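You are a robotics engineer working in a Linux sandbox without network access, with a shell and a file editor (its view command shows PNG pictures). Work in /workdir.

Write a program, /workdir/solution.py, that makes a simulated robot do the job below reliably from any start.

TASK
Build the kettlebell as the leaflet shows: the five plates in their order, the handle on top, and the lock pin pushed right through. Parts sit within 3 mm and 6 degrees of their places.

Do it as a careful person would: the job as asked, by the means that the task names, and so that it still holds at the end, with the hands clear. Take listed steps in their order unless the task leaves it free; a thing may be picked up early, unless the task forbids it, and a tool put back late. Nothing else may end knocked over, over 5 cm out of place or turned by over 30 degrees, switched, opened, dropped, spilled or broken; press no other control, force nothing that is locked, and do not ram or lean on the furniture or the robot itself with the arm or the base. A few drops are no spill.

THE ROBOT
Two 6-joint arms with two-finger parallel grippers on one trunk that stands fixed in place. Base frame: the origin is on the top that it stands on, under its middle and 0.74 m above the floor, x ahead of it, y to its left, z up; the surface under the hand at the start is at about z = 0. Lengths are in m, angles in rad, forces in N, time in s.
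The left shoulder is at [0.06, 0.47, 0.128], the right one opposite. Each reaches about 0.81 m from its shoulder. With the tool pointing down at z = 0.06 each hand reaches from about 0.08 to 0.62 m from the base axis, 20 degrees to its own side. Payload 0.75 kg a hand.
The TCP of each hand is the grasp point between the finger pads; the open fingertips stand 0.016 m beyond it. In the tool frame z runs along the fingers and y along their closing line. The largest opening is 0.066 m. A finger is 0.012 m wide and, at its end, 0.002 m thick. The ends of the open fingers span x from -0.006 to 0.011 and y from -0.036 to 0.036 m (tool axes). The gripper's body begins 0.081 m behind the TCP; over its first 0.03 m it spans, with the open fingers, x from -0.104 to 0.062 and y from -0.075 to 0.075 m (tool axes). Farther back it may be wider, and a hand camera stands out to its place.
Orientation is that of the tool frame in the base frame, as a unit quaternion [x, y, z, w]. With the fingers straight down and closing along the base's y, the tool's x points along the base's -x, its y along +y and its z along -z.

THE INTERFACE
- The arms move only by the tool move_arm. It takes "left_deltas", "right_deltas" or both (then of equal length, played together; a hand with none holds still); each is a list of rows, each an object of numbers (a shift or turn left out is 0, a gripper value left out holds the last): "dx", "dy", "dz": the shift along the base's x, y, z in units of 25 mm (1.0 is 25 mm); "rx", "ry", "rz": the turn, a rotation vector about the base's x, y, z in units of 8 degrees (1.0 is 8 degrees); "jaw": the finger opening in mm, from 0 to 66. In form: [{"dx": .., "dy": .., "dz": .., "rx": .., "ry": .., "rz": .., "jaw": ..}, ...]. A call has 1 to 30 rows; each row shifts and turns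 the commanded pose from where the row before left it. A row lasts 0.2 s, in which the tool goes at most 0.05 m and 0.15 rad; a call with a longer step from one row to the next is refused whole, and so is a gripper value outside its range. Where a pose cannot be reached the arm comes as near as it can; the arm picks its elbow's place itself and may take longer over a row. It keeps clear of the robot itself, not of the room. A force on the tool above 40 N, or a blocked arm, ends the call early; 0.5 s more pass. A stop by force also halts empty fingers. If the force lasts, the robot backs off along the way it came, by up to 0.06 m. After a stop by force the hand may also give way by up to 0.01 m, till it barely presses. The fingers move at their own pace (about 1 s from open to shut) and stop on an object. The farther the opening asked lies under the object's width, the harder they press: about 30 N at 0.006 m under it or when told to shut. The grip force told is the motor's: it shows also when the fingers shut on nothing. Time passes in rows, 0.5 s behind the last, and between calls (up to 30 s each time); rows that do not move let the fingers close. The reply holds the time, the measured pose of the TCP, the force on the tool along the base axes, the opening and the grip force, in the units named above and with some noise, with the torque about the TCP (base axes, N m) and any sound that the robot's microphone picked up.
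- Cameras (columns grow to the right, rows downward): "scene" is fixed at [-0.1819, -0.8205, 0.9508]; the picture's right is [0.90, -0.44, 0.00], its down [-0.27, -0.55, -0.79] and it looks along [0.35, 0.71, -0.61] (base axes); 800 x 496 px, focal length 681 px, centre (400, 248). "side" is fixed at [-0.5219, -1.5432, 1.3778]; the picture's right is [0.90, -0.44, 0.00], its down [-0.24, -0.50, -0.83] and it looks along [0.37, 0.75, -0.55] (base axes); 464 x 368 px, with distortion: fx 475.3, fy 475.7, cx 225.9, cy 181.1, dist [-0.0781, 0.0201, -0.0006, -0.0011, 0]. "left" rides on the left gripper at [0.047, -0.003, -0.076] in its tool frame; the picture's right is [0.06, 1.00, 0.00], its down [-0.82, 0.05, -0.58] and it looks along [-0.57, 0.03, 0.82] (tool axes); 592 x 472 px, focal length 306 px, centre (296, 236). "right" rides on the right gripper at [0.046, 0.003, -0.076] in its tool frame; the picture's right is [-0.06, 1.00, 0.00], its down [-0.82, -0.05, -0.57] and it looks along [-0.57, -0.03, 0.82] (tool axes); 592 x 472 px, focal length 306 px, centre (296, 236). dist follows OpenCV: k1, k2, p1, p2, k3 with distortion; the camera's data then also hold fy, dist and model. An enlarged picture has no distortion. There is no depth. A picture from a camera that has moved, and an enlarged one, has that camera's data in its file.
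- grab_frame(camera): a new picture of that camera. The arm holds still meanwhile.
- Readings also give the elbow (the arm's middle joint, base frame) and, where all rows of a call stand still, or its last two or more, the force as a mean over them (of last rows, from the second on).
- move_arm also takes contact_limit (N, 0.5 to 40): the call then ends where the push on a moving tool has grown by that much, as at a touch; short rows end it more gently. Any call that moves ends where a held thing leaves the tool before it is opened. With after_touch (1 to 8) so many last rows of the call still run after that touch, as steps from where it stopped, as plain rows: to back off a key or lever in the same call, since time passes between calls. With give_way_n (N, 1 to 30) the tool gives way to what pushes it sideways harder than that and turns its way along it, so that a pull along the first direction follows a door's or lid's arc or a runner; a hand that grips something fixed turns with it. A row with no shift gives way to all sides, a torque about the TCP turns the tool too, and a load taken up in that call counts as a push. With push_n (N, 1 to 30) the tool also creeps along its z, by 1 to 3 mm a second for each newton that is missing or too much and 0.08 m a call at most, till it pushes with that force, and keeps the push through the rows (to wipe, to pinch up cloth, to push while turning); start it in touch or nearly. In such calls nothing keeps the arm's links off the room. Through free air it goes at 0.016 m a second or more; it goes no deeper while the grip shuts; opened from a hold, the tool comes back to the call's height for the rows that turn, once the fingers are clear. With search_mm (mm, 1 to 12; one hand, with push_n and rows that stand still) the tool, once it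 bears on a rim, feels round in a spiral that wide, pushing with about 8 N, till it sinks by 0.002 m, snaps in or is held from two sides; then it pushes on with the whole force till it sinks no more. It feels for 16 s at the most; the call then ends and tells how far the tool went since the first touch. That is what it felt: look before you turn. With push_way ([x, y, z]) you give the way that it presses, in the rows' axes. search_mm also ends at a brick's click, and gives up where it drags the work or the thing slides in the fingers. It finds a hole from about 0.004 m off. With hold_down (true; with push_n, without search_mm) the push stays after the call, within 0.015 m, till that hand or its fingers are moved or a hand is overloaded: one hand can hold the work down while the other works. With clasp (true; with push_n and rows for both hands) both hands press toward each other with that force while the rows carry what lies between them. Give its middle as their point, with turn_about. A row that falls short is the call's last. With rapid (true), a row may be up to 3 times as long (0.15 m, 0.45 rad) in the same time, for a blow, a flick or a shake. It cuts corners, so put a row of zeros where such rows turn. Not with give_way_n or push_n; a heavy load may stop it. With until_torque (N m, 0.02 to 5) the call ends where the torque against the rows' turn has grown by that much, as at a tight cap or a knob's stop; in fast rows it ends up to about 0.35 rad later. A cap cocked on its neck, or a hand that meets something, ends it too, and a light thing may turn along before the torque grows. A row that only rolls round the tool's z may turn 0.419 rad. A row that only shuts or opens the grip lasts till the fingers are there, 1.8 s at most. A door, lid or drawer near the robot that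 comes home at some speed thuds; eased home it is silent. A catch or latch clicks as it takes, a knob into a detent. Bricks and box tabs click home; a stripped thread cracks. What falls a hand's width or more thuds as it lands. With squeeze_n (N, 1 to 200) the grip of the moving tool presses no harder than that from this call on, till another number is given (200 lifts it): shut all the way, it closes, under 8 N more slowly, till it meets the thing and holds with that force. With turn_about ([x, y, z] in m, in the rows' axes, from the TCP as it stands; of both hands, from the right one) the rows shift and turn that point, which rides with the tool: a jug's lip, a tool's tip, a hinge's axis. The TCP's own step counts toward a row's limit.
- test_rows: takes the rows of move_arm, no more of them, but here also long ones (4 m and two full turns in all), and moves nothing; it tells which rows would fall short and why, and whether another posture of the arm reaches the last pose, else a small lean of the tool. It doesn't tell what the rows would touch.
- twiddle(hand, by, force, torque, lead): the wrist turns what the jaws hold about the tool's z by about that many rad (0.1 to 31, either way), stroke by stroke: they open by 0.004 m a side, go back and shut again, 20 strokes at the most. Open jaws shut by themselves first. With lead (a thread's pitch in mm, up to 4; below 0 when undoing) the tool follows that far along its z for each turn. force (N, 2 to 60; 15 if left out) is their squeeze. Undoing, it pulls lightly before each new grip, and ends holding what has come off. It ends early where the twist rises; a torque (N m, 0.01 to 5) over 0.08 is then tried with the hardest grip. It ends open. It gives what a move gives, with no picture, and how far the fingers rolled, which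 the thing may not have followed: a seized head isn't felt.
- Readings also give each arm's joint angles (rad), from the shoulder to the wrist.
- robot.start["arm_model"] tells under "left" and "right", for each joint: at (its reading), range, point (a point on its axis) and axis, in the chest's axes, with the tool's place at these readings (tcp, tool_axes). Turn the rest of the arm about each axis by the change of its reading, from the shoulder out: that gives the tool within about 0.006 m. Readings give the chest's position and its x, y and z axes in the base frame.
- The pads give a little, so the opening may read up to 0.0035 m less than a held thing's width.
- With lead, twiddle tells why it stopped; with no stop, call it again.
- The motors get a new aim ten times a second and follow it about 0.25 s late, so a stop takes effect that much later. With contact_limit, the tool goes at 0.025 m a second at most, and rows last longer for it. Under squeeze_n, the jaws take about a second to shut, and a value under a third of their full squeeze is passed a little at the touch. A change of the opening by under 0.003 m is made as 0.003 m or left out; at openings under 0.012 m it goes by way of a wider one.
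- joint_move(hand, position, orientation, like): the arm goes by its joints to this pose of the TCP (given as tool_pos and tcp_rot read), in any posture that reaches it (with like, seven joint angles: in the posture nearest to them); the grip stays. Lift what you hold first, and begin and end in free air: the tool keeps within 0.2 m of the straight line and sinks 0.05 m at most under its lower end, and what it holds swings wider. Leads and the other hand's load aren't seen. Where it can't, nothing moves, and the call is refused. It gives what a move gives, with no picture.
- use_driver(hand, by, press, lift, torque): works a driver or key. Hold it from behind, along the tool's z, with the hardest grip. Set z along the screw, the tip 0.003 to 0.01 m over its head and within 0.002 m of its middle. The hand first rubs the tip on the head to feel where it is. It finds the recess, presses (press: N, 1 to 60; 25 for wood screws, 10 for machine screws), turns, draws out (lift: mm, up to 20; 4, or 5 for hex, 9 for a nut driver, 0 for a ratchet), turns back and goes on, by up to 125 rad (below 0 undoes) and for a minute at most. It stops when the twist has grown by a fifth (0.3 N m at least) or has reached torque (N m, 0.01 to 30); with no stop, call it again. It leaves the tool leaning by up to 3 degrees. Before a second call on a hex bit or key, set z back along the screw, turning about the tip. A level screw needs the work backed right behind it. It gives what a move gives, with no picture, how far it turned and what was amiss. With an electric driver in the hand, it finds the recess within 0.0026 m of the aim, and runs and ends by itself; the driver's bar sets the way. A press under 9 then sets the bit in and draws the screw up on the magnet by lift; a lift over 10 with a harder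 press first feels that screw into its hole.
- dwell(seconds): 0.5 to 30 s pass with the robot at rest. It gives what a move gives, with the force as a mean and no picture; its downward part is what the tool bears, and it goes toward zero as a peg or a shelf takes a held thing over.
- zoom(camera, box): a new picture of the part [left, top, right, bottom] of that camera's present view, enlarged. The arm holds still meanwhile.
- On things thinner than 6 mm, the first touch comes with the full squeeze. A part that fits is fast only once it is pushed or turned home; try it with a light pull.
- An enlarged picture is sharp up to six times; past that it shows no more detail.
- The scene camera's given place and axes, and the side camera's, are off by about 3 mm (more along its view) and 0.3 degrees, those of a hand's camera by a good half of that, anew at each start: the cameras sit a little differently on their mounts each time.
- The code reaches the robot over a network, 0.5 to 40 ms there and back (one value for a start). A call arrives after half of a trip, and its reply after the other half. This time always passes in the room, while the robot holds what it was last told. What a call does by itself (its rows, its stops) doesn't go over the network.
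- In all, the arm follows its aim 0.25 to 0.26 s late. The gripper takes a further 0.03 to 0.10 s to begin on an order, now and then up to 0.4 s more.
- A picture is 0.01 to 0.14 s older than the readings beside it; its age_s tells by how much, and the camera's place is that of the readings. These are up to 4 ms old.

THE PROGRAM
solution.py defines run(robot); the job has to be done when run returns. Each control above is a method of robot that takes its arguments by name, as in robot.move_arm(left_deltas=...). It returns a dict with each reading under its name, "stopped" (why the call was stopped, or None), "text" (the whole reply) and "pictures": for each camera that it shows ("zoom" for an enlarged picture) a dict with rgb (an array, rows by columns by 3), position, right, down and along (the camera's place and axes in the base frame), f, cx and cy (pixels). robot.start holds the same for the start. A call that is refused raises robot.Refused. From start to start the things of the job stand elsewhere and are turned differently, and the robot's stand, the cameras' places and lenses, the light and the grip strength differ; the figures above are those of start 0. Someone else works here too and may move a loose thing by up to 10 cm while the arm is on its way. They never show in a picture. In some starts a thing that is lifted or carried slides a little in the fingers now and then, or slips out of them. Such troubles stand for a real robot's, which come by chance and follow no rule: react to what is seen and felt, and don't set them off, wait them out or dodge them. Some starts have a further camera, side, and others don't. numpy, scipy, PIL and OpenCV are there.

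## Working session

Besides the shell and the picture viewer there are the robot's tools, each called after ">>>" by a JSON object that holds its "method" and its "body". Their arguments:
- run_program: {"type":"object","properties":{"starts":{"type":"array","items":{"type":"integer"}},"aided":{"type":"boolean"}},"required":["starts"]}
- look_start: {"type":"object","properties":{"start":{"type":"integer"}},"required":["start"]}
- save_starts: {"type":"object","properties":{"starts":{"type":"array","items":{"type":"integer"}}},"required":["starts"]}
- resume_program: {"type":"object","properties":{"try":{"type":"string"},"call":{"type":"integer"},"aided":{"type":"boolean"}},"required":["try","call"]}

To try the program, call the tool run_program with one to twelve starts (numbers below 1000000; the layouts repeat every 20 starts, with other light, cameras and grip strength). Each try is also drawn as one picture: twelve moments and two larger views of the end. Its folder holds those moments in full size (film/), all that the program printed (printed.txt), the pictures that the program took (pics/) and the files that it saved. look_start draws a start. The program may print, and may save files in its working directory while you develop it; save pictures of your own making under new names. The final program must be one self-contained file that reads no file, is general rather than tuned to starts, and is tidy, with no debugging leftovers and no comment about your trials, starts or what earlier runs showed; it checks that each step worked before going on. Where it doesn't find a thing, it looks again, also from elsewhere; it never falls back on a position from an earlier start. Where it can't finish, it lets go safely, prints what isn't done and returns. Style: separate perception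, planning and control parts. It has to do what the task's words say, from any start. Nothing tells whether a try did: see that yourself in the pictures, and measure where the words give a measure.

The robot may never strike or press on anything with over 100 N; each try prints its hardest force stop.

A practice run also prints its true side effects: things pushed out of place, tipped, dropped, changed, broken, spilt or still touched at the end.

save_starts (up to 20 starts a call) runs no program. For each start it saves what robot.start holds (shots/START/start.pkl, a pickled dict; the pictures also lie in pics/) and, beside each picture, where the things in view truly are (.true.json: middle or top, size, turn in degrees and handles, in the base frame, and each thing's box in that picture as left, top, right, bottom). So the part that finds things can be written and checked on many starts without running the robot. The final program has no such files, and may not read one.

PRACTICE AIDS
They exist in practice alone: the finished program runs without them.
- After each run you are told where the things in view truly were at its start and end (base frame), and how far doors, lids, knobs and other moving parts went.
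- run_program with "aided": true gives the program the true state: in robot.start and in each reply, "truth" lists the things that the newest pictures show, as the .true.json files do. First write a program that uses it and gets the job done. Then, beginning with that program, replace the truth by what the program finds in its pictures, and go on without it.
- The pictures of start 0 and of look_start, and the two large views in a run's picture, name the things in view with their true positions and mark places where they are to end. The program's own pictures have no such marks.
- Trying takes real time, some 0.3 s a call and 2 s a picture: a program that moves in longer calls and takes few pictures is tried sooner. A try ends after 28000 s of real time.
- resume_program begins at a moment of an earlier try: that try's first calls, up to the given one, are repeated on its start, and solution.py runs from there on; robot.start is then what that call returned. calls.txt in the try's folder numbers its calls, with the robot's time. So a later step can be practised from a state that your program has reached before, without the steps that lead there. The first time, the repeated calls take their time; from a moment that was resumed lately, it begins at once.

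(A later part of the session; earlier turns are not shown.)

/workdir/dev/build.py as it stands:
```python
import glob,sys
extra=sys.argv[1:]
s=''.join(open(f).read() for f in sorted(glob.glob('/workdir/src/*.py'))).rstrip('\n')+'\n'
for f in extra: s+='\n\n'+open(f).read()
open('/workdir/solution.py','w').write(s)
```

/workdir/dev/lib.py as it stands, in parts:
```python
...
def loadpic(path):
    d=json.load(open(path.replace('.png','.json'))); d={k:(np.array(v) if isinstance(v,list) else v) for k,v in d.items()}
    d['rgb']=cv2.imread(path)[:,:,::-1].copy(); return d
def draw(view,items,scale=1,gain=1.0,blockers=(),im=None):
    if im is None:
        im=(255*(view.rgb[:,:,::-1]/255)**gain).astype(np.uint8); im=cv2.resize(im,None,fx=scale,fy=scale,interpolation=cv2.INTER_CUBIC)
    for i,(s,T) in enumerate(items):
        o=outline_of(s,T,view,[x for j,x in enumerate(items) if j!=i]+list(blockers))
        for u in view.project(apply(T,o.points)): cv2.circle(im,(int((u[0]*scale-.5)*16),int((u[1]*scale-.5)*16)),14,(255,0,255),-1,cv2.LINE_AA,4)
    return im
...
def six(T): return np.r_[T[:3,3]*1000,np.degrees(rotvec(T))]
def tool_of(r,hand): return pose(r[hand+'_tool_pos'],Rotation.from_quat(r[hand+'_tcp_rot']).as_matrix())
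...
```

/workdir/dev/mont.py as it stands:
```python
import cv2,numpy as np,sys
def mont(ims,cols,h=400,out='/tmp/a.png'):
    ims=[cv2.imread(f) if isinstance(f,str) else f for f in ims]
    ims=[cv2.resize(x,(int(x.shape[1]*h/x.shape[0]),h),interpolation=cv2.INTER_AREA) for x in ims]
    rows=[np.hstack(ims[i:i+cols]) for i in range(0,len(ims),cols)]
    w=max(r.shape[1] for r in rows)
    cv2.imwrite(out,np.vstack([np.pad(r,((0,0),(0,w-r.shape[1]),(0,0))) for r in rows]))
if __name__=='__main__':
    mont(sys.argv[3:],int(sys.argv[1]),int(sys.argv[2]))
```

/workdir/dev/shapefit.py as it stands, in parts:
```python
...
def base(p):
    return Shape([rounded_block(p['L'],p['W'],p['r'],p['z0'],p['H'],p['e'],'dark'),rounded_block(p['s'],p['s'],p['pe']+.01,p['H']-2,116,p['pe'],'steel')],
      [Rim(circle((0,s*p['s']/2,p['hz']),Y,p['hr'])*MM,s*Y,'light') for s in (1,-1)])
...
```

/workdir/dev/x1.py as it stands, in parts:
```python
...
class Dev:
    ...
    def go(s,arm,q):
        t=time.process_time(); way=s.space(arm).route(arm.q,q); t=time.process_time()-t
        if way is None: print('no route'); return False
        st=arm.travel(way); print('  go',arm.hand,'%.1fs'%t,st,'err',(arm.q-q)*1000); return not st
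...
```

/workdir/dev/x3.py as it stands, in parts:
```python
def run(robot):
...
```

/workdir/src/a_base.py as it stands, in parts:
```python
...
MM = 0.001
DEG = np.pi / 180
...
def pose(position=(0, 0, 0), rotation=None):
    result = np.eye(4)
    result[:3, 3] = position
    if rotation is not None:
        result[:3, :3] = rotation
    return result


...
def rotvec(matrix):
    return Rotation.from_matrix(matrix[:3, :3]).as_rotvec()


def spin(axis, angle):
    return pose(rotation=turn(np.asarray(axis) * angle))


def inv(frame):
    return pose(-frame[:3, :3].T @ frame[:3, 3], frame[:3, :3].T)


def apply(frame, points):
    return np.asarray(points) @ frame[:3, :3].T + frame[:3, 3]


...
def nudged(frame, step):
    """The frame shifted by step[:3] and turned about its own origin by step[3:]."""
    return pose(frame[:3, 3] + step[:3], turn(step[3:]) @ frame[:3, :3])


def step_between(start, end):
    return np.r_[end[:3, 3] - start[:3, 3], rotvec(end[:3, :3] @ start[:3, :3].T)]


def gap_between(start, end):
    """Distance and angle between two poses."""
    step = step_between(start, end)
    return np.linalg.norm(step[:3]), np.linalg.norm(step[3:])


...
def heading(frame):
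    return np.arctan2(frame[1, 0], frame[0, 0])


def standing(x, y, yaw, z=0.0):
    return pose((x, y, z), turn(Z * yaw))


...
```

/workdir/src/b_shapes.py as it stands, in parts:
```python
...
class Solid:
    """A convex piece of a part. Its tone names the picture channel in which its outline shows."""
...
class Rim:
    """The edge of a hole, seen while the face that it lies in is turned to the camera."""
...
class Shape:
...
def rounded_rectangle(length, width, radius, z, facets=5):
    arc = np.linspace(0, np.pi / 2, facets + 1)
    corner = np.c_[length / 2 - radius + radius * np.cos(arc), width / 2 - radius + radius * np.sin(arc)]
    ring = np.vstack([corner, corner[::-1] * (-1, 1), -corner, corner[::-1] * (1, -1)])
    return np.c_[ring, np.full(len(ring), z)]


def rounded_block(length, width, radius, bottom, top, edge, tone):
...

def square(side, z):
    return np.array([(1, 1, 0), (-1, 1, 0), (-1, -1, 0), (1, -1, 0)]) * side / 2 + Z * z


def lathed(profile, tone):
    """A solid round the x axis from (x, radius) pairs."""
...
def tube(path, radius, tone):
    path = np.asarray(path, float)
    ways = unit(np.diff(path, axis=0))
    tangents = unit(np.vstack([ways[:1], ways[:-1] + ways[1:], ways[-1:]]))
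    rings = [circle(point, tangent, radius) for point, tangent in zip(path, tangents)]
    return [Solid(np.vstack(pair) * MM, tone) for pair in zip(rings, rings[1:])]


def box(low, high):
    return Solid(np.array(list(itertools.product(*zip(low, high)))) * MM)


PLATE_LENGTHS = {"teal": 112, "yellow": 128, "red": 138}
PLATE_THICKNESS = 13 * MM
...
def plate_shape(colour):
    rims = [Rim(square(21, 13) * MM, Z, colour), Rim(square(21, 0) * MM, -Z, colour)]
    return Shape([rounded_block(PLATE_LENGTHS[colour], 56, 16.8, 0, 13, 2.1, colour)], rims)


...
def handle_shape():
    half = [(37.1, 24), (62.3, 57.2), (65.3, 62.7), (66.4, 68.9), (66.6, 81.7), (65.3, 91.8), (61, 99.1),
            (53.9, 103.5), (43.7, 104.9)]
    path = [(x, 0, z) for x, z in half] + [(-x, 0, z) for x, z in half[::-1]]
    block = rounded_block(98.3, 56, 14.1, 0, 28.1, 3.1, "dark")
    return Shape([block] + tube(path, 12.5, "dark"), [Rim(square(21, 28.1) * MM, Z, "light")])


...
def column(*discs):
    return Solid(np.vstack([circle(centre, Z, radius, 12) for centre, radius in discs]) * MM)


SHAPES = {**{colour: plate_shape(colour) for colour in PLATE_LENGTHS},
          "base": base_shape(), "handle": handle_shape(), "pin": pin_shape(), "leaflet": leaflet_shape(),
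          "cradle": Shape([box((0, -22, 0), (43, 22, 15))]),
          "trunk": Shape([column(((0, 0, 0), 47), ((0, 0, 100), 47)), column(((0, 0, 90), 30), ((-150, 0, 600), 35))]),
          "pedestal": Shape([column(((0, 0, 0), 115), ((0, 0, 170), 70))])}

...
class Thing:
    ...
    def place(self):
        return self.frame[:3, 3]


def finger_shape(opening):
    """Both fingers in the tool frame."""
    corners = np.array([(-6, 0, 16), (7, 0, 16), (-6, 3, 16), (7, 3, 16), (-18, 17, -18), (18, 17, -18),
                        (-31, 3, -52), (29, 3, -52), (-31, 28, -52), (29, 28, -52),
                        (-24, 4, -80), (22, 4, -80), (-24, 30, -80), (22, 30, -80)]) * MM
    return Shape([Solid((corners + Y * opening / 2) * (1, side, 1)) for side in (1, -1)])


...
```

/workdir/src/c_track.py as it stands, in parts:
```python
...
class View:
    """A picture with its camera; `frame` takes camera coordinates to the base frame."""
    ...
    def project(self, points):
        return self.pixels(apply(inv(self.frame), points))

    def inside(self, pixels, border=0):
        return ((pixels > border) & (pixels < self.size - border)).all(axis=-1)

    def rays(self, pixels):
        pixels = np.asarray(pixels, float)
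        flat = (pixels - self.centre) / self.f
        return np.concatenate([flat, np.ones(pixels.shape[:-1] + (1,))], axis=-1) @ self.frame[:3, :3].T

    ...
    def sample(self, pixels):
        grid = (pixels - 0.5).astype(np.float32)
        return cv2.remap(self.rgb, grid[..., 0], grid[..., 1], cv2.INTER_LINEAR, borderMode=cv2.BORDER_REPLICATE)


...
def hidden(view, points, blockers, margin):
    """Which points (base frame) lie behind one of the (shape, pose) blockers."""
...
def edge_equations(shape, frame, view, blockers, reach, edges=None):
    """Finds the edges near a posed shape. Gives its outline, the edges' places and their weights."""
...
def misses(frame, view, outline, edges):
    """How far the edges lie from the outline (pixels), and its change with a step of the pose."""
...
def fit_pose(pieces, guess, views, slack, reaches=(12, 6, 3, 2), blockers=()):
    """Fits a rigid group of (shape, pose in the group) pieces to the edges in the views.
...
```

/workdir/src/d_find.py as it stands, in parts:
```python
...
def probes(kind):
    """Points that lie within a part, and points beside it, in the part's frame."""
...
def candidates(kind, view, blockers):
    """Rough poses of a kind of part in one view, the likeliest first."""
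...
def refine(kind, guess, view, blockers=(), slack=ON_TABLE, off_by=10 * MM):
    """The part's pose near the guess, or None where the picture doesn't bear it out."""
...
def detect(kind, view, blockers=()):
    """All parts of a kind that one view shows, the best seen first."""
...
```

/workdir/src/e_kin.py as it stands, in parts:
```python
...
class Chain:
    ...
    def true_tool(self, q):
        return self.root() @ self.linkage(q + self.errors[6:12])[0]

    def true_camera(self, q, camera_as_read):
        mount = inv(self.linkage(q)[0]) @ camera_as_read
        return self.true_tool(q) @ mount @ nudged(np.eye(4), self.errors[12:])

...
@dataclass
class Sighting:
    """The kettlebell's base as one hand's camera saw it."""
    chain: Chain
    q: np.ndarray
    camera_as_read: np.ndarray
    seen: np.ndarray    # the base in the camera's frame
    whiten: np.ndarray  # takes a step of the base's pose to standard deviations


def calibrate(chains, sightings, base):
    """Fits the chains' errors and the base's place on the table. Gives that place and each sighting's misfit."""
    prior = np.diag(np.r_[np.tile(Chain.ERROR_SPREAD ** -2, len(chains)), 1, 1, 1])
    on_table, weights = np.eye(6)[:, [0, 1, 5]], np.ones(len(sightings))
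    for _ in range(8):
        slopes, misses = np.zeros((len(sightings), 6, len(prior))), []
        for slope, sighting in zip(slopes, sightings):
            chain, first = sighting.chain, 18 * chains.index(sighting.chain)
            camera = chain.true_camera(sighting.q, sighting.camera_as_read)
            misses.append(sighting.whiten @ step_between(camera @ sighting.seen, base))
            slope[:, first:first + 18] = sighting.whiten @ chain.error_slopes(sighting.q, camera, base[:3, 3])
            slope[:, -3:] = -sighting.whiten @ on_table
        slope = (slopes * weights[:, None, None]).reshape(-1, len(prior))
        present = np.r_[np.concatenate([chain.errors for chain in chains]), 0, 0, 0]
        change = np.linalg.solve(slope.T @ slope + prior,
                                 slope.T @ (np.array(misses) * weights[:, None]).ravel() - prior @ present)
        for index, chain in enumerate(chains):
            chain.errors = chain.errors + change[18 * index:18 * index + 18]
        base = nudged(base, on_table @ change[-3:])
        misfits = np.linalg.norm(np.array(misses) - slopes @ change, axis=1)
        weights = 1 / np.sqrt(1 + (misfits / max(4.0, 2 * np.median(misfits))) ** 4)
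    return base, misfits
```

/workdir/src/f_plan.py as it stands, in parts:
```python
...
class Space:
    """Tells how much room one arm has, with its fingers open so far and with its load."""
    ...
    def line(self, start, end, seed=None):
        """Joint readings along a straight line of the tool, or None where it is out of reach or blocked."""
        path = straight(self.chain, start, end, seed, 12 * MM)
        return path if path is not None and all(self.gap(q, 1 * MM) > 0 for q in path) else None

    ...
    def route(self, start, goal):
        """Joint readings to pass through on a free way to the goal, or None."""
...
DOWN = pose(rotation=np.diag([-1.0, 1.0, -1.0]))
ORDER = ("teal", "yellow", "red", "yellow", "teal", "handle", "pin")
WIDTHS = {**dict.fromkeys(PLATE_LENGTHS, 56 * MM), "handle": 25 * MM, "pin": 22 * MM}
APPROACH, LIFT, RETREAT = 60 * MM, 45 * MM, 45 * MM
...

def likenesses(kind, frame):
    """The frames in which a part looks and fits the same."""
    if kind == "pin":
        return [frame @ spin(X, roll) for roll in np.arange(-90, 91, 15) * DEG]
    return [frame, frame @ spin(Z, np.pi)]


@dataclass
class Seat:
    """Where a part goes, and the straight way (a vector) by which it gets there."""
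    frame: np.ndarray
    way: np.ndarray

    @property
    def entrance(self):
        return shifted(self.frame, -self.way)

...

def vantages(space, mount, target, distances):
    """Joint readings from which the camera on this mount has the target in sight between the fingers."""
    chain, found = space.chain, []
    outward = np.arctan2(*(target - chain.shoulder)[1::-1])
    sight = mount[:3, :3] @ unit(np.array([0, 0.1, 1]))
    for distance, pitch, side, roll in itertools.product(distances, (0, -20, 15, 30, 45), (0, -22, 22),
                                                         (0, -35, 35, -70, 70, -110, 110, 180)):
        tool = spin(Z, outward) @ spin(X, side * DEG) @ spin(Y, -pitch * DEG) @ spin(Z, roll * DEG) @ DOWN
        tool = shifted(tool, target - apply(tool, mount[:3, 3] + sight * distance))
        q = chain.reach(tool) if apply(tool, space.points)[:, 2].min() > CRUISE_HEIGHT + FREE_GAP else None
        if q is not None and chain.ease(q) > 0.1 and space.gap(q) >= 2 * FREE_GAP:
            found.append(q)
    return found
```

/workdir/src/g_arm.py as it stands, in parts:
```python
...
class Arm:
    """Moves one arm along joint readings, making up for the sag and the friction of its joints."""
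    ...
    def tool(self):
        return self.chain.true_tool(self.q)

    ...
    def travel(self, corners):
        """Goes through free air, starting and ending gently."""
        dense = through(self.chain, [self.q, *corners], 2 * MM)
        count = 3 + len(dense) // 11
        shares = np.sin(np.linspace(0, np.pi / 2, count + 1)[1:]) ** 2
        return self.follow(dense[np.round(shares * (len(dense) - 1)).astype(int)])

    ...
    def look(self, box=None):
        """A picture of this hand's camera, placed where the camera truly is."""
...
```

View /tmp/a.png

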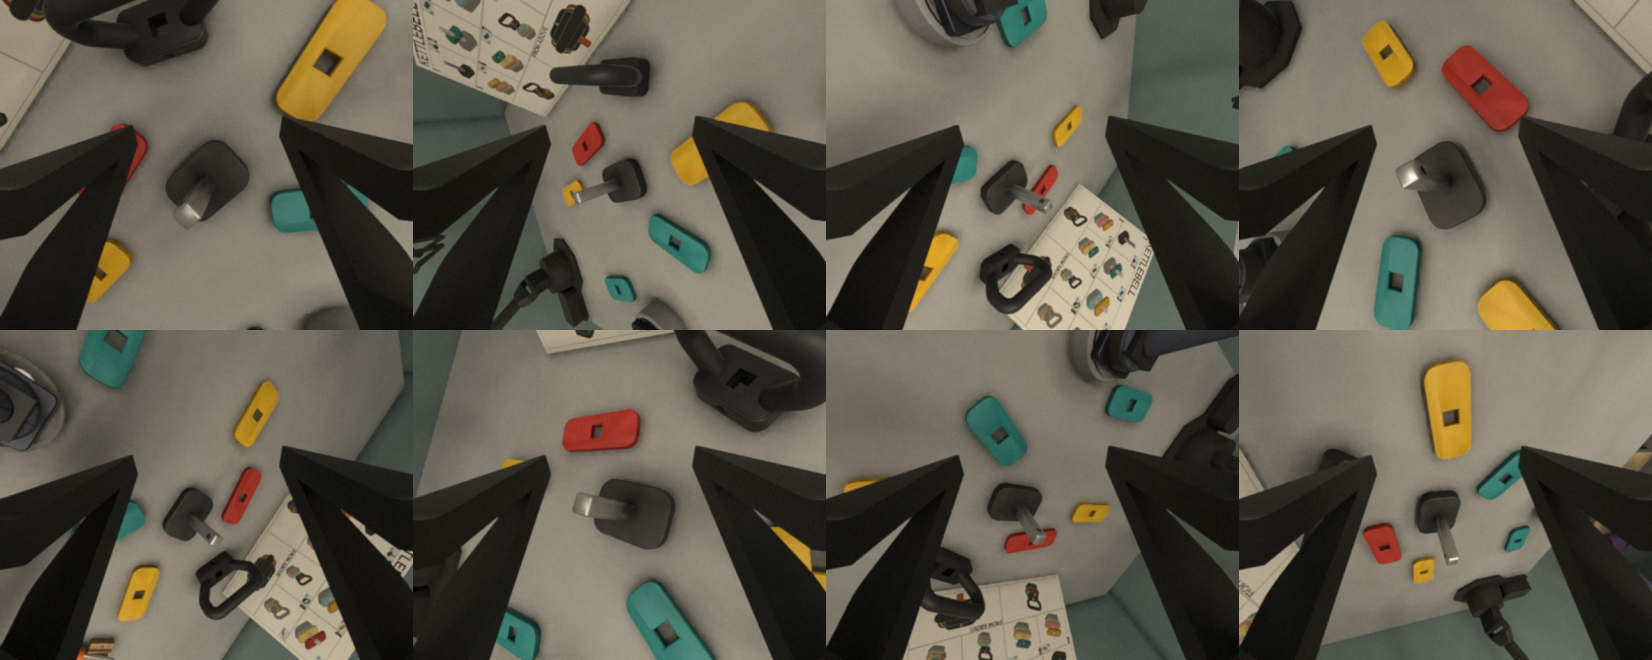

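```bash
cd /workdir; cat > /tmp/t.py <<'E'
exec(open('/workdir/dev/lib.py').read())
fs=sorted(glob.glob('runs/011_start3/pics/*zoom*.png'))
ims=[]
for f in (fs[0],fs[1]):
    v=View(loadpic(f))
    best=None
    for g in candidates('base',v,[]):
        for dx in(-4,0,4):
          for dy in(-4,0,4):
            r=fit_pose([(SHAPES['base'],np.eye(4))],nudged(g,np.r_[0,0,0,dx*DEG,dy*DEG,0]),[v],np.r_[[.03]*3,[.1]*3],(30,15,8,4,2))
            if best is None or r.support>best.support: best=r
    B=best.frame; print(best.support,six(B))
    for z in (.120,.093):
        r=fit_pose([(SHAPES['teal'],np.eye(4))],B@pose(Z*z),[v],np.r_[[.005]*3,[.03]*3],(12,6,3,2),[(SHAPES['base'],B)])
        print(z,r.support,six(inv(B)@r.frame))
        if (z==.12)==(f==fs[0]): ims.append(draw(v,[(SHAPES['base'],B),(SHAPES['teal'],r.frame)],2,.7))
mont(ims,2,750)
E
python3 /tmp/t.py
```

```text
0.7837837837837838 [350.3   40.03   9.08   1.28  -1.89  88.22]
0.12 0.6753623188405797 [  1.75  -1.54 118.65  -0.76   0.18  -0.51]
0.093 0.04905660377358491 [ 1.13  3.58 92.07  0.44  0.27  0.21]
0.7837078651685393 [350.3   40.     9.19   1.25  -1.9   88.22]
0.12 0.0953757225433526 [ -0.93   1.2  123.01  -0.15  -0.51   0.23]
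0.093 0.8389830508474576 [ 1.3  -0.56 92.98 -0.07 -0.66  0.26]
```

View /tmp/a.png

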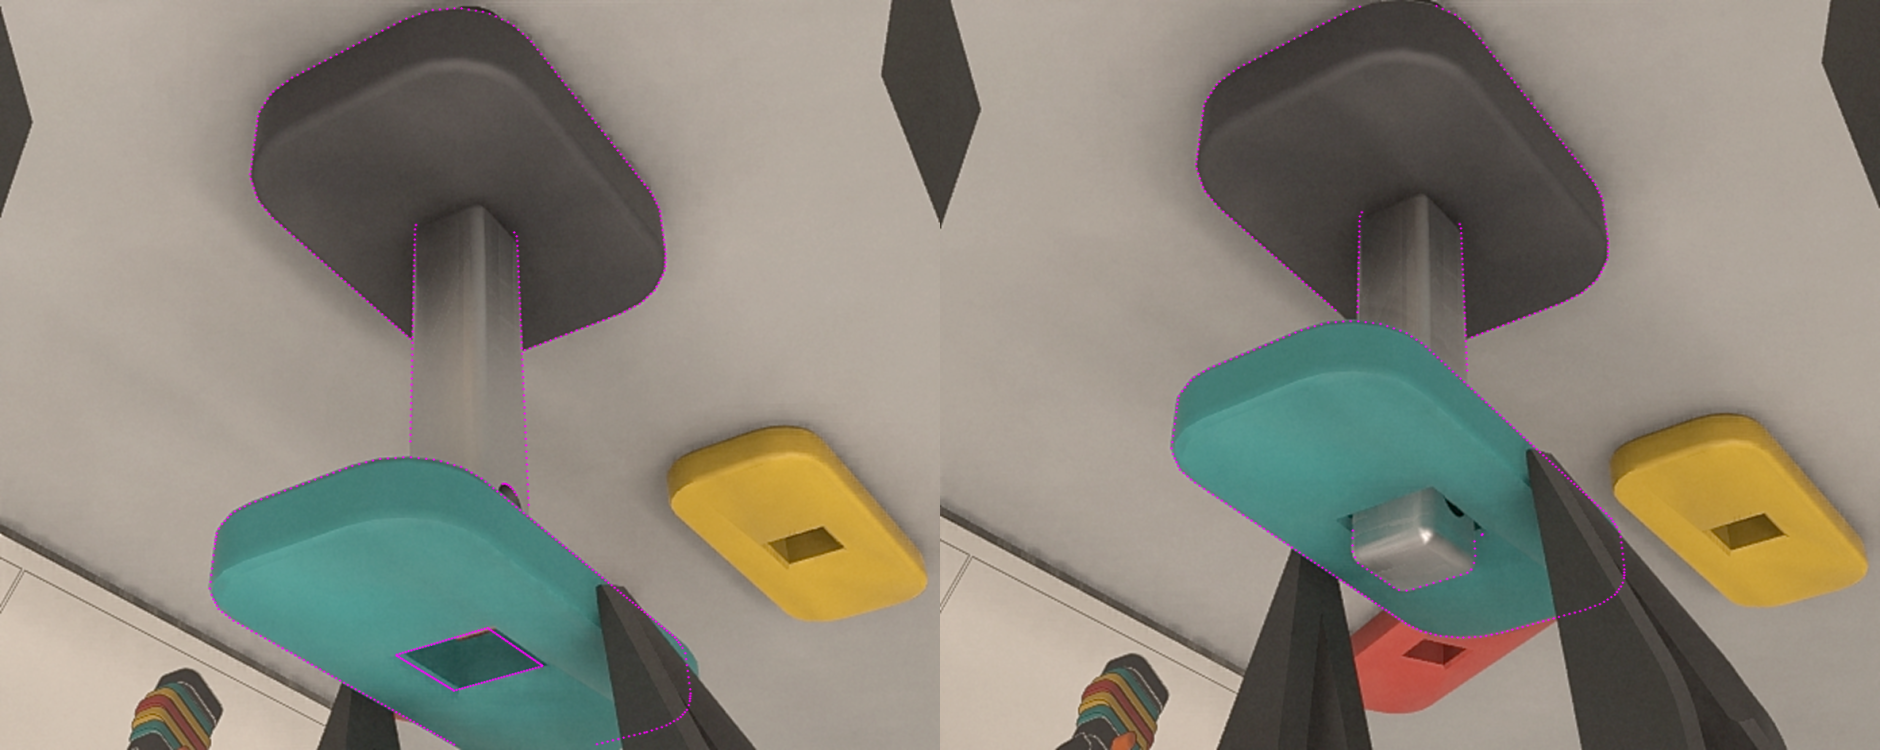

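```bash
cd /workdir; cat > /tmp/t.py <<'E'
exec(open('/workdir/dev/lib.py').read())
st=pickle.load(open('shots/3/start.pkl','rb'))
def mk(L=112,W=56,r=16.8,T=13,e=2.1,fac=5,hole=None):
    rings=[]
    for a in np.linspace(0,np.pi/2,3):
        i,d=e*(1-np.cos(a)),e*(1-np.sin(a))
        for z in (d,T-d): rings.append(rounded_rectangle(L-2*i,W-2*i,r-i,z,fac))
    return Shape([Solid(np.vstack(rings)*MM,'teal')],[] if hole is None else [Rim(square(hole,T)*MM,Z,'teal')])
data=[]
for run,h in(('011_start3','left'),('011_start2','right'),('009_start3','left')):
    st=pickle.load(open(f'shots/{run[-1]}/start.pkl','rb')); mount=inv(tool_of(st,h))@View(st['pictures'][h]).frame
    fs=sorted(glob.glob(f'runs/{run}/pics/*_{h}.png'))[9:14]
    for i,f in enumerate(fs):
        v=View(loadpic(f)); tool=v.frame@inv(mount); v.blockers=[(finger_shape(.066 if i<2 else .0556),tool)]
        lean=(-20 if h=='left' else -10)*DEG
        g=pose(Z*.0108)@spin(Y,lean)@DOWN@pose(-Z*.01); g=tool@pose(Z*(.06 if i==0 else 0))@inv(g)
        r=fit_pose([(mk(),np.eye(4))],g,[v],np.r_[[.01]*3,[.1]*3],(30,15,8,4,2)); data.append((v,r.frame)); print(f,r.support,r.count)
def score(sh):
    out=[]
    for v,T in data:
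        r=fit_pose([(sh,np.eye(4))],T,[v],np.r_[[.01]*3,[.1]*3],(3,2)); o,e,w=edge_equations(sh,r.frame,v,[],3); m,_=misses(r.frame,v,o,e); out.append(np.mean(np.minimum(np.abs(m),1.5)))
    return np.round(np.mean(out),3)
for fac in(3,4,5,6,8): print('fac',fac,[score(mk(fac=fac,r=r)) for r in(16,16.8,17.5)])
print('T',[score(mk(T=T)) for T in(12.5,13,13.5)],'e',[score(mk(e=e)) for e in(1.5,2.1,2.7)],'L',[score(mk(L=L)) for L in(111,112,113)])
for v,T in data:
    sh=mk(hole=21); o,e,w=edge_equations(sh,T,v,[],6); rim=(np.abs(o.points[:,:2]).max(1)<.012)
    if rim.sum()==0: continue
    P=apply(inv(T),v.frame[:3,3]); R=v.rays(e[rim])@T[:3,:3]; Q=(P+R*((.013-P[2])/R[:,2])[:,None])*1000; p=o.points[rim]*1000
    print([np.median(Q[(s*p[:,a]>10.4)&(np.abs(p[:,1-a])<8),a]).round(2) for a in(0,1) for s in(1,-1)])
mont([draw(data[i][0],[(mk(hole=21),data[i][1])],3,.6) for i in(0,3)],2,760)
E
python3 /tmp/t.py 2>&1 | sed 's/np.float64//g'
```

```text
runs/011_start3/pics/079_left.png 0.9921875 127
runs/011_start3/pics/083_left.png 1.0 198
runs/011_start3/pics/085_left.png 1.0 176
runs/011_start3/pics/088_left.png 1.0 176
runs/011_start3/pics/095_left.png 1.0 175
runs/011_start2/pics/076_right.png 1.0 134
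runs/011_start2/pics/080_right.png 1.0 189
runs/011_start2/pics/082_right.png 1.0 152
runs/011_start2/pics/084_right.png 1.0 152
runs/011_start2/pics/091_right.png 1.0 155
runs/009_start3/pics/066_left.png 0.9935064935064936 153
runs/009_start3/pics/070_left.png 1.0 192
runs/009_start3/pics/073_left.png 1.0 168
runs/009_start3/pics/075_left.png 1.0 168
runs/009_start3/pics/079_left.png 0.9583333333333334 161
fac 3 [(0.271), (0.325), (0.406)]
fac 4 [(0.235), (0.255), (0.322)]
fac 5 [(0.216), (0.186), (0.251)]
fac 6 [(0.248), (0.214), (0.259)]
fac 8 [(0.266), (0.215), (0.242)]
T [(0.188), (0.186), (0.188)] e [(0.239), (0.186), (0.157)] L [(0.284), (0.186), (0.152)]
[(9.32), (-11.47), (10.11), (-10.48)]
[(8.87), (-11.64), (10.24), (-10.27)]
[(8.85), (-11.6), (10.2), (-10.31)]
[(8.82), (-11.6), (10.19), (-10.31)]
[(8.91), (-11.64), (10.19), (-10.28)]
[(9.74), (-10.97), (10.37), (-10.16)]
[(9.29), (-11.35), (10.36), (-10.31)]
[(9.35), (-11.38), (10.41), (-10.27)]
[(9.74), (-11.3), (10.07), (-10.4)]
[(9.87), (-11.57), (10.31), (-10.28)]
[(9.33), (-11.37), (10.31), (-10.26)]
[(8.79), (-11.7), (10.19), (-10.35)]
[(8.77), (-11.77), (10.23), (-10.36)]
[(8.84), (-11.75), (10.29), (-10.25)]
[(9.04), (-11.71), (10.23), (-10.23)]
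```

View /tmp/a.png

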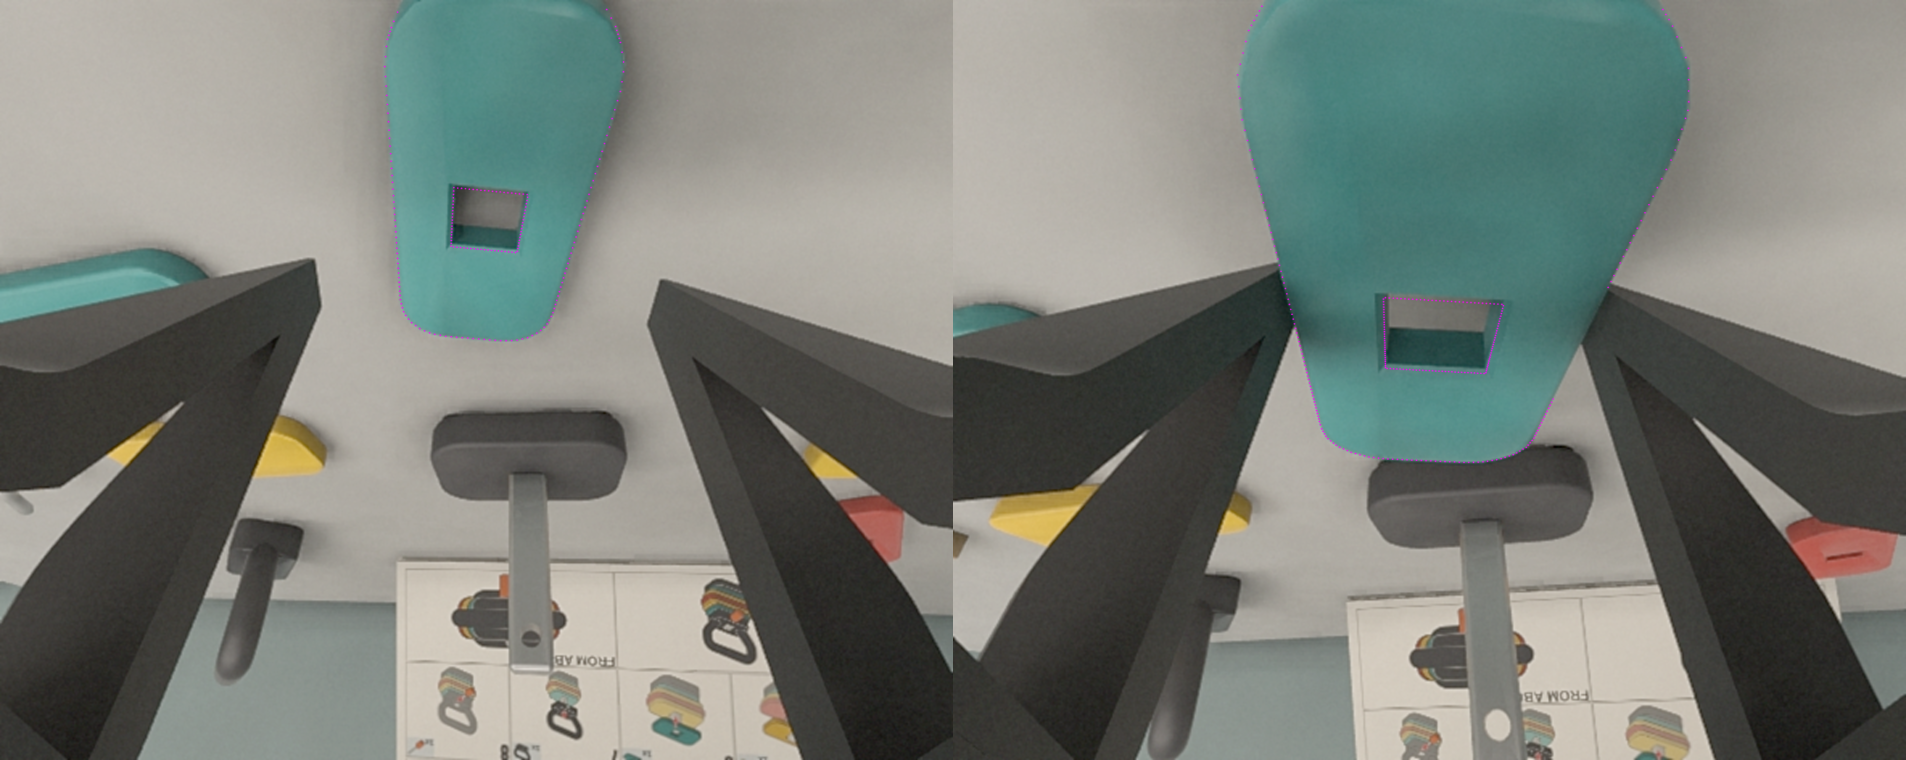

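```bash
cd /workdir; cat > /tmp/t2.py <<'E'
src=open('/tmp/t.py').read(); exec(src[:src.index('for fac in')].replace("print(f,r.support,r.count)","pass"))
from scipy.optimize import minimize
for f in sorted(glob.glob('runs/011_start3/pics/*zoom*.png'))[1:2]: pass
def sc(p):
    sh=mk(112+p[0],56,16.8+p[1],13+p[3],2.1+p[2]); out=[]
    for v,T in data[::2]:
        r=fit_pose([(sh,np.eye(4))],T,[v],np.r_[[.01]*3,[.1]*3],(3,2)); o,e,w=edge_equations(sh,r.frame,v,[],3); m,_=misses(r.frame,v,o,e); out.append(np.mean(np.minimum(np.abs(m),1.5)))
    return np.mean(out)
r=minimize(sc,np.zeros(4),method='Nelder-Mead',options=dict(maxfev=120,initial_simplex=np.vstack([np.zeros(4),.5*np.eye(4)]))); print(r.x,r.fun,sc(np.zeros(4)))
for e in (2.4,2.6,2.8,3,3.2): print(e,sc(np.array([0,0,e-2.1,0])))
ims=[]
for i in (1,3,6,8):
    v,T=data[i]; g=np.arange(-16,16,.05)*MM; P=np.stack(np.meshgrid(g,g),-1); P=np.concatenate([P[...,::-1],np.full(P.shape[:2]+(1,),.013)],-1)
    im=(255*(v.sample(v.project(apply(T,P)))[:,:,::-1]/255)**.6).astype(np.uint8).copy()
    for k in range(-14,15,1):
        u=int((k+16)/.05); l=20 if k%5==0 else 8
        cv2.line(im,(u,0),(u,l),(0,0,0)); cv2.line(im,(0,u),(l,u),(0,0,0)); cv2.line(im,(u,320-l//2),(u,320+l//2),(255,0,255)); cv2.line(im,(320-l//2,u),(320+l//2,u),(255,0,255))
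    ims.append(im)
mont(ims,2,640)
E
python3 /tmp/t2.py
```

```text
[ 0.99  0.21 -0.06  0.24] 0.133002353643621 0.17391165038548978
2.4 0.1577523549171554
2.6 0.15126255846616235
2.8 0.14947057934384753
3 0.15278229987530945
3.2 0.16502011926318283
```

View /tmp/a.png

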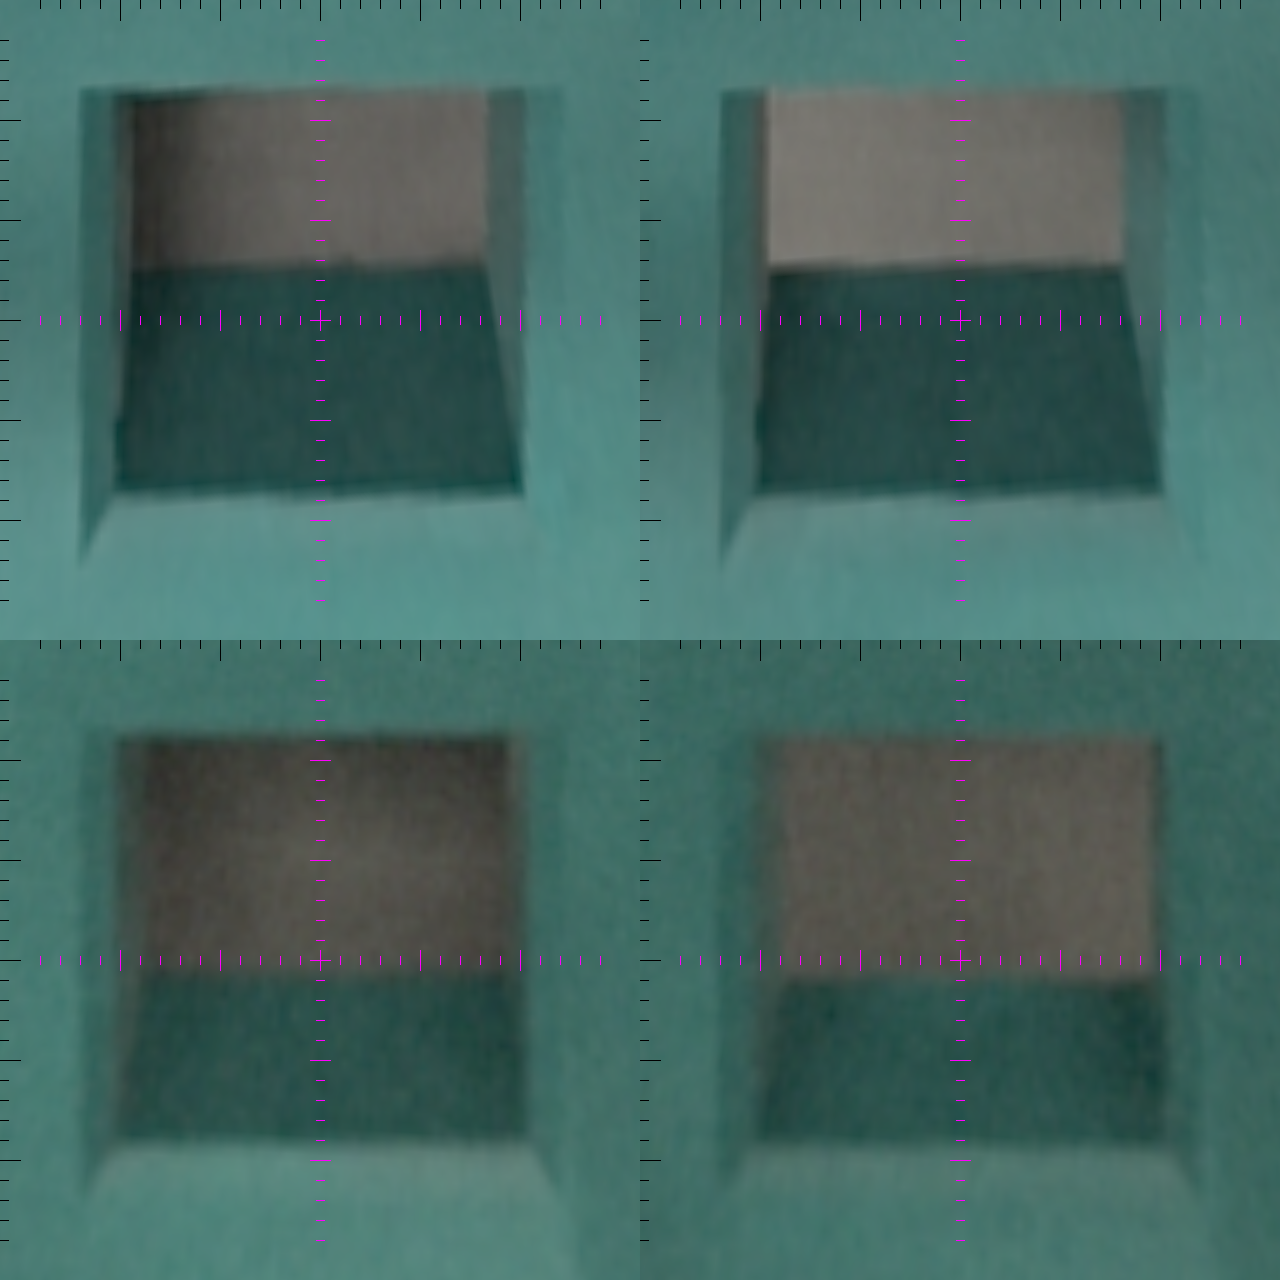

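```bash
cd /workdir; python3 - <<'E'
s=open('src/b_shapes.py').read()
s=s.replace('''    rims = [Rim(square(21, 13) * MM, Z, colour), Rim(square(21, 0) * MM, -Z, colour)]
    return Shape([rounded_block(PLATE_LENGTHS[colour], 56, 16.8, 0, 13, 2.1, colour)], rims)''','''    return Shape([rounded_block(PLATE_LENGTHS[colour], 56, 16.8, 0, 13, 2.7, colour)])''')
s=s.replace('''Shape([block] + tube(path, 12.5, "dark"), [Rim(square(21, 28.1) * MM, Z, "light")])''','''Shape([block] + tube(path, 12.5, "dark"))''')
s=s.replace('''def square(side, z):
    return np.array([(1, 1, 0), (-1, 1, 0), (-1, -1, 0), (1, -1, 0)]) * side / 2 + Z * z


''','')
s=s.replace('''PLATE_LENGTHS = {''','''ORDER = ("teal", "yellow", "red", "yellow", "teal", "handle", "pin")  # as the leaflet shows
PLATE_LENGTHS = {''')
s=s.replace('''"trunk": Shape([column(((0, 0, 0), 47), ((0, 0, 100), 47)), column(((0, 0, 90), 30), ((-150, 0, 600), 35))]),
          "pedestal": Shape([column(((0, 0, 0), 115), ((0, 0, 170), 70))])}''','''"trunk": Shape([column(((0, 0, 0), 47), ((0, 0, 100), 47)), column(((0, 0, 90), 30), ((-150, 0, 600), 35))]),
          "pedestal": Shape([column(((0, 0, 0), 115), ((0, 0, 170), 70)), box((-215, -55, 0), (0, 55, 55))])}''')
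s=s.replace('''def finger_shape(opening):''','''def likenesses(kind, frame):
    """The frames in which a part looks and fits the same."""
    if kind == "pin":
        return [frame @ spin(X, roll) for roll in np.arange(-75, 76, 15) * DEG]
    return [frame, frame @ spin(Z, np.pi)]


def most_alike(kind, frame, other):
    return min(likenesses(kind, frame), key=lambda alike: gap_between(alike, other)[1])


def finger_shape(opening):''')
open('src/b_shapes.py','w').write(s)

s=open('src/f_plan.py').read()
s=s.replace('''ORDER = ("teal", "yellow", "red", "yellow", "teal", "handle", "pin")\n''','')
i=s.index('def likenesses'); j=s.index('@dataclass\nclass Seat'); s=s[:i]+s[j:]
open('src/f_plan.py','w').write(s)

s=open('src/d_find.py').read()
s+='''

def sight_base(view, expected, blockers):
    """The base as a hand's camera shows it while that camera's pose is still some degrees off."""
    slack = np.array([30 * MM, 30 * MM, 15 * MM, 5 * DEG, 5 * DEG, 10 * DEG])
    best = refine("base", expected, view, blockers, slack, 5 * MM)
    if best is None or best.support < 0.93:
        near = [most_alike("base", guess, expected) for guess in candidates("base", view, blockers)
                if gap_between(guess, expected)[0] < 0.09]
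        for guess, lean in itertools.product(near, (0 * X, X, -X, Y, -Y)):
            fit = refine("base", nudged(guess, np.r_[0, 0, 0, lean * 4 * DEG]), view, blockers, slack, 12 * MM)
            if fit and (best is None or fit.support > best.support):
                best = fit
    return best if best and best.support > 0.85 and best.count > 60 else None


def plain_to_see(thing, view, blockers):
    """Whether a view would show most of a thing, and large enough to tell."""
    points = apply(thing.frame, probes(thing.kind)[0])
    seen = view.inside(view.project(points), 8) & ~hidden(view, points, [*view.blockers, *blockers], 4 * MM)
    size = np.ptp(view.project(points), axis=0).max()
    return seen.mean() > 0.8 and size > (12 if thing.kind == "pin" else 35)


class Inventory:
    """What is known to be on the table."""

    def __init__(self, shoulders):
        self.base, self.loose, self.built = None, [], []
        self.fixtures = [Thing("trunk", np.eye(4))] + [Thing("pedestal", pose(at * (1, 1, 0))) for at in shoulders]

    def bodies(self, but=None):
        things = self.fixtures + self.loose + self.built + ([self.base] if self.base else [])
        return [thing.body for thing in things if thing is not but]

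    def of_kind(self, kind):
        return [thing for thing in self.loose if thing.kind == kind]

    def lacks(self, kind):
        wanted = ORDER[len(self.built):].count(kind) if kind in ORDER else 1
        return len(self.of_kind(kind)) < wanted

    def update(self, view, kinds=("leaflet", "handle", "pin", *PLATE_LENGTHS)):
        """Corrects the things that the view shows, forgets those that have gone and adds new ones."""
        for kind in kinds:
            for thing in self.of_kind(kind):
                if kind != "leaflet" and plain_to_see(thing, view, self.bodies(thing)):
                    fit = refine(kind, thing.frame, view, self.bodies(thing))
                    if fit:
                        thing.frame = fit.frame
                    else:
                        self.loose.remove(thing)
            if self.lacks(kind):
                self.admit(kind, detect(kind, view, self.bodies()))

    def admit(self, kind, fits):
        for fit in fits:
            if self.lacks(kind) and all(gap_between(fit.frame, known.frame)[0] > 0.04 for known in self.of_kind(kind)):
                self.loose.append(Thing(kind, fit.frame))
        for pin in self.of_kind("pin") if kind == "pin" else ():
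            if pin.frame[2, 0] > 0.15:
                cradle = Thing("cradle", standing(*pin.place[:2], heading(pin.frame)))
                self.fixtures = [thing for thing in self.fixtures if thing.kind != "cradle"] + [cradle]
'''
open('src/d_find.py','w').write(s)

s=open('src/e_kin.py').read()
s=s.replace('''@dataclass
class Sighting:
    """The kettlebell's base as one hand's camera saw it."""
    chain: Chain
    q: np.ndarray
    camera_as_read: np.ndarray
    seen: np.ndarray    # the base in the camera's frame
    whiten: np.ndarray  # takes a step of the base's pose to standard deviations
''','''class Sighting:
    """A hand's picture of the kettlebell's base, kept to fit the arm's errors to."""

    def __init__(self, chain, q, view):
        self.chain, self.q, self.view = chain, q, view
        self.seen = self.whiten = None

    @property
    def camera(self):
        return self.chain.true_camera(self.q, self.view.as_read)

    def measure(self, base, blockers):
        """Finds the base in the camera's frame, and what takes a step of it to standard deviations."""
        move = self.camera @ inv(self.view.frame)
        self.view.frame = self.camera
        self.view.blockers[0] = (self.view.blockers[0][0], move @ self.view.blockers[0][1])
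        fit = sight_base(self.view, base, blockers)
        self.seen = fit and inv(self.view.frame) @ fit.frame
        if fit:
            spread = fit.spread / 4 + np.diag(np.r_[[0.25 * MM] * 3, [0.08 * DEG] * 3] ** 2)
            self.whiten = np.linalg.inv(np.linalg.cholesky(spread))
''').replace('''            chain, first = sighting.chain, 18 * chains.index(sighting.chain)
            camera = chain.true_camera(sighting.q, sighting.camera_as_read)
''','''            chain, camera, first = sighting.chain, sighting.camera, 18 * chains.index(sighting.chain)
''')
open('src/e_kin.py','w').write(s)
E
cat > dev/x4.py <<'E'
import sys,pickle,time
np.set_printoptions(precision=2,suppress=True,linewidth=170)
def six(T): return np.r_[T[:3,3]*1000,np.degrees(rotvec(T))]
def st6(s): return np.r_[s[:3]*1000,np.degrees(s[3:])]
def run(robot):
    sys.stdout=open('out.txt','w',buffering=1)
    arms={h:Arm(robot,h) for h in('left','right')}; chains=[a.chain for a in arms.values()]
    inv_=Inventory([c.shoulder for c in chains])
    def other(arm): return [a for a in arms.values() if a is not arm][0]
    def space(arm,extra=[]): return Space(arm.chain,inv_.bodies()+other(arm).bodies+extra,arm.opening)
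    def go(arm,q):
        way=space(arm).route(arm.q,q)
        if way is None: print('no route'); return False
        return not arm.travel(way)
    REST=np.array([.25,-.45,1.7,0,1.7,0.])
    for a in sorted(arms.values(),key=lambda a:-a.tool[2,3]): go(a,REST)
    scene=View(robot.grab_frame(camera='scene')['pictures']['scene']); scene.blockers=[b for a in arms.values() for b in a.bodies]
    rest=[a.look() for a in arms.values()]
    fits=detect('base',scene,inv_.bodies()); print('scene bases',[(six(f.frame),round(f.support,2),f.count) for f in fits])
    pickle.dump([dict(frame=scene.frame,f=scene.f,centre=scene.centre,rgb=scene.rgb.astype(np.uint8),q=[a.q for a in arms.values()])],open('scene.pkl','wb'))
    inv_.base=Thing('base',fits[0].frame)
    fence=[(Shape([box((0,-900,0),(300,900,500))]),pose(X*(inv_.base.place[0]+.14)))]
    S=[]
    for arm in arms.values():
        cands=vantages(space(arm,fence),arm.mount,apply(inv_.base.frame,Z*.04),(.2,.26,.33,.4)); print(arm.hand,len(cands),'vantages'); used=[]
        for i in range(min(7,len(cands))):
            j=0 if not used else int(np.argmax([min(np.linalg.norm((q-u)*[3,3,3,1.5,1.5,.7]) for u in used) for q in cands]))
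            q=cands.pop(j); used.append(q)
            if not go(arm,q): continue
            v=arm.look(); v.blockers+=other(arm).bodies
            s=Sighting(arm.chain,arm.q,v); S.append(s); t=time.process_time(); s.measure(inv_.base.frame,[])
            if s.seen is None: print('  no base'); continue
            pre=st6(step_between(inv_.base.frame,s.camera@s.seen))
            inv_.base.frame,mis=calibrate(chains,[s for s in S if s.seen is not None],inv_.base.frame); print('  pred',pre,'%.1fs'%(time.process_time()-t))
        go(arm,REST)
    print('misfits',mis)
    for s in S: s.measure(inv_.base.frame,[])
    inv_.base.frame,mis=calibrate(chains,[s for s in S if s.seen is not None],inv_.base.frame); print('misfits',mis,six(inv_.base.frame))
    for c in chains: e=c.errors; print('errors',st6(e[:6]),np.degrees(e[6:12]),st6(e[12:]))
    pickle.dump(dict(base=inv_.base.frame,errors=[c.errors for c in chains],views=[dict(frame=s.camera,as_read=s.view.as_read,f=s.view.f,centre=s.view.centre,rgb=s.view.rgb.astype(np.uint8),q=s.q,arm=chains.index(s.chain),tool=s.chain.true_tool(s.q)) for s in S]),open('views.pkl','wb'))
E
python3 dev/build.py dev/x4.py
```

```text
(no output)
```

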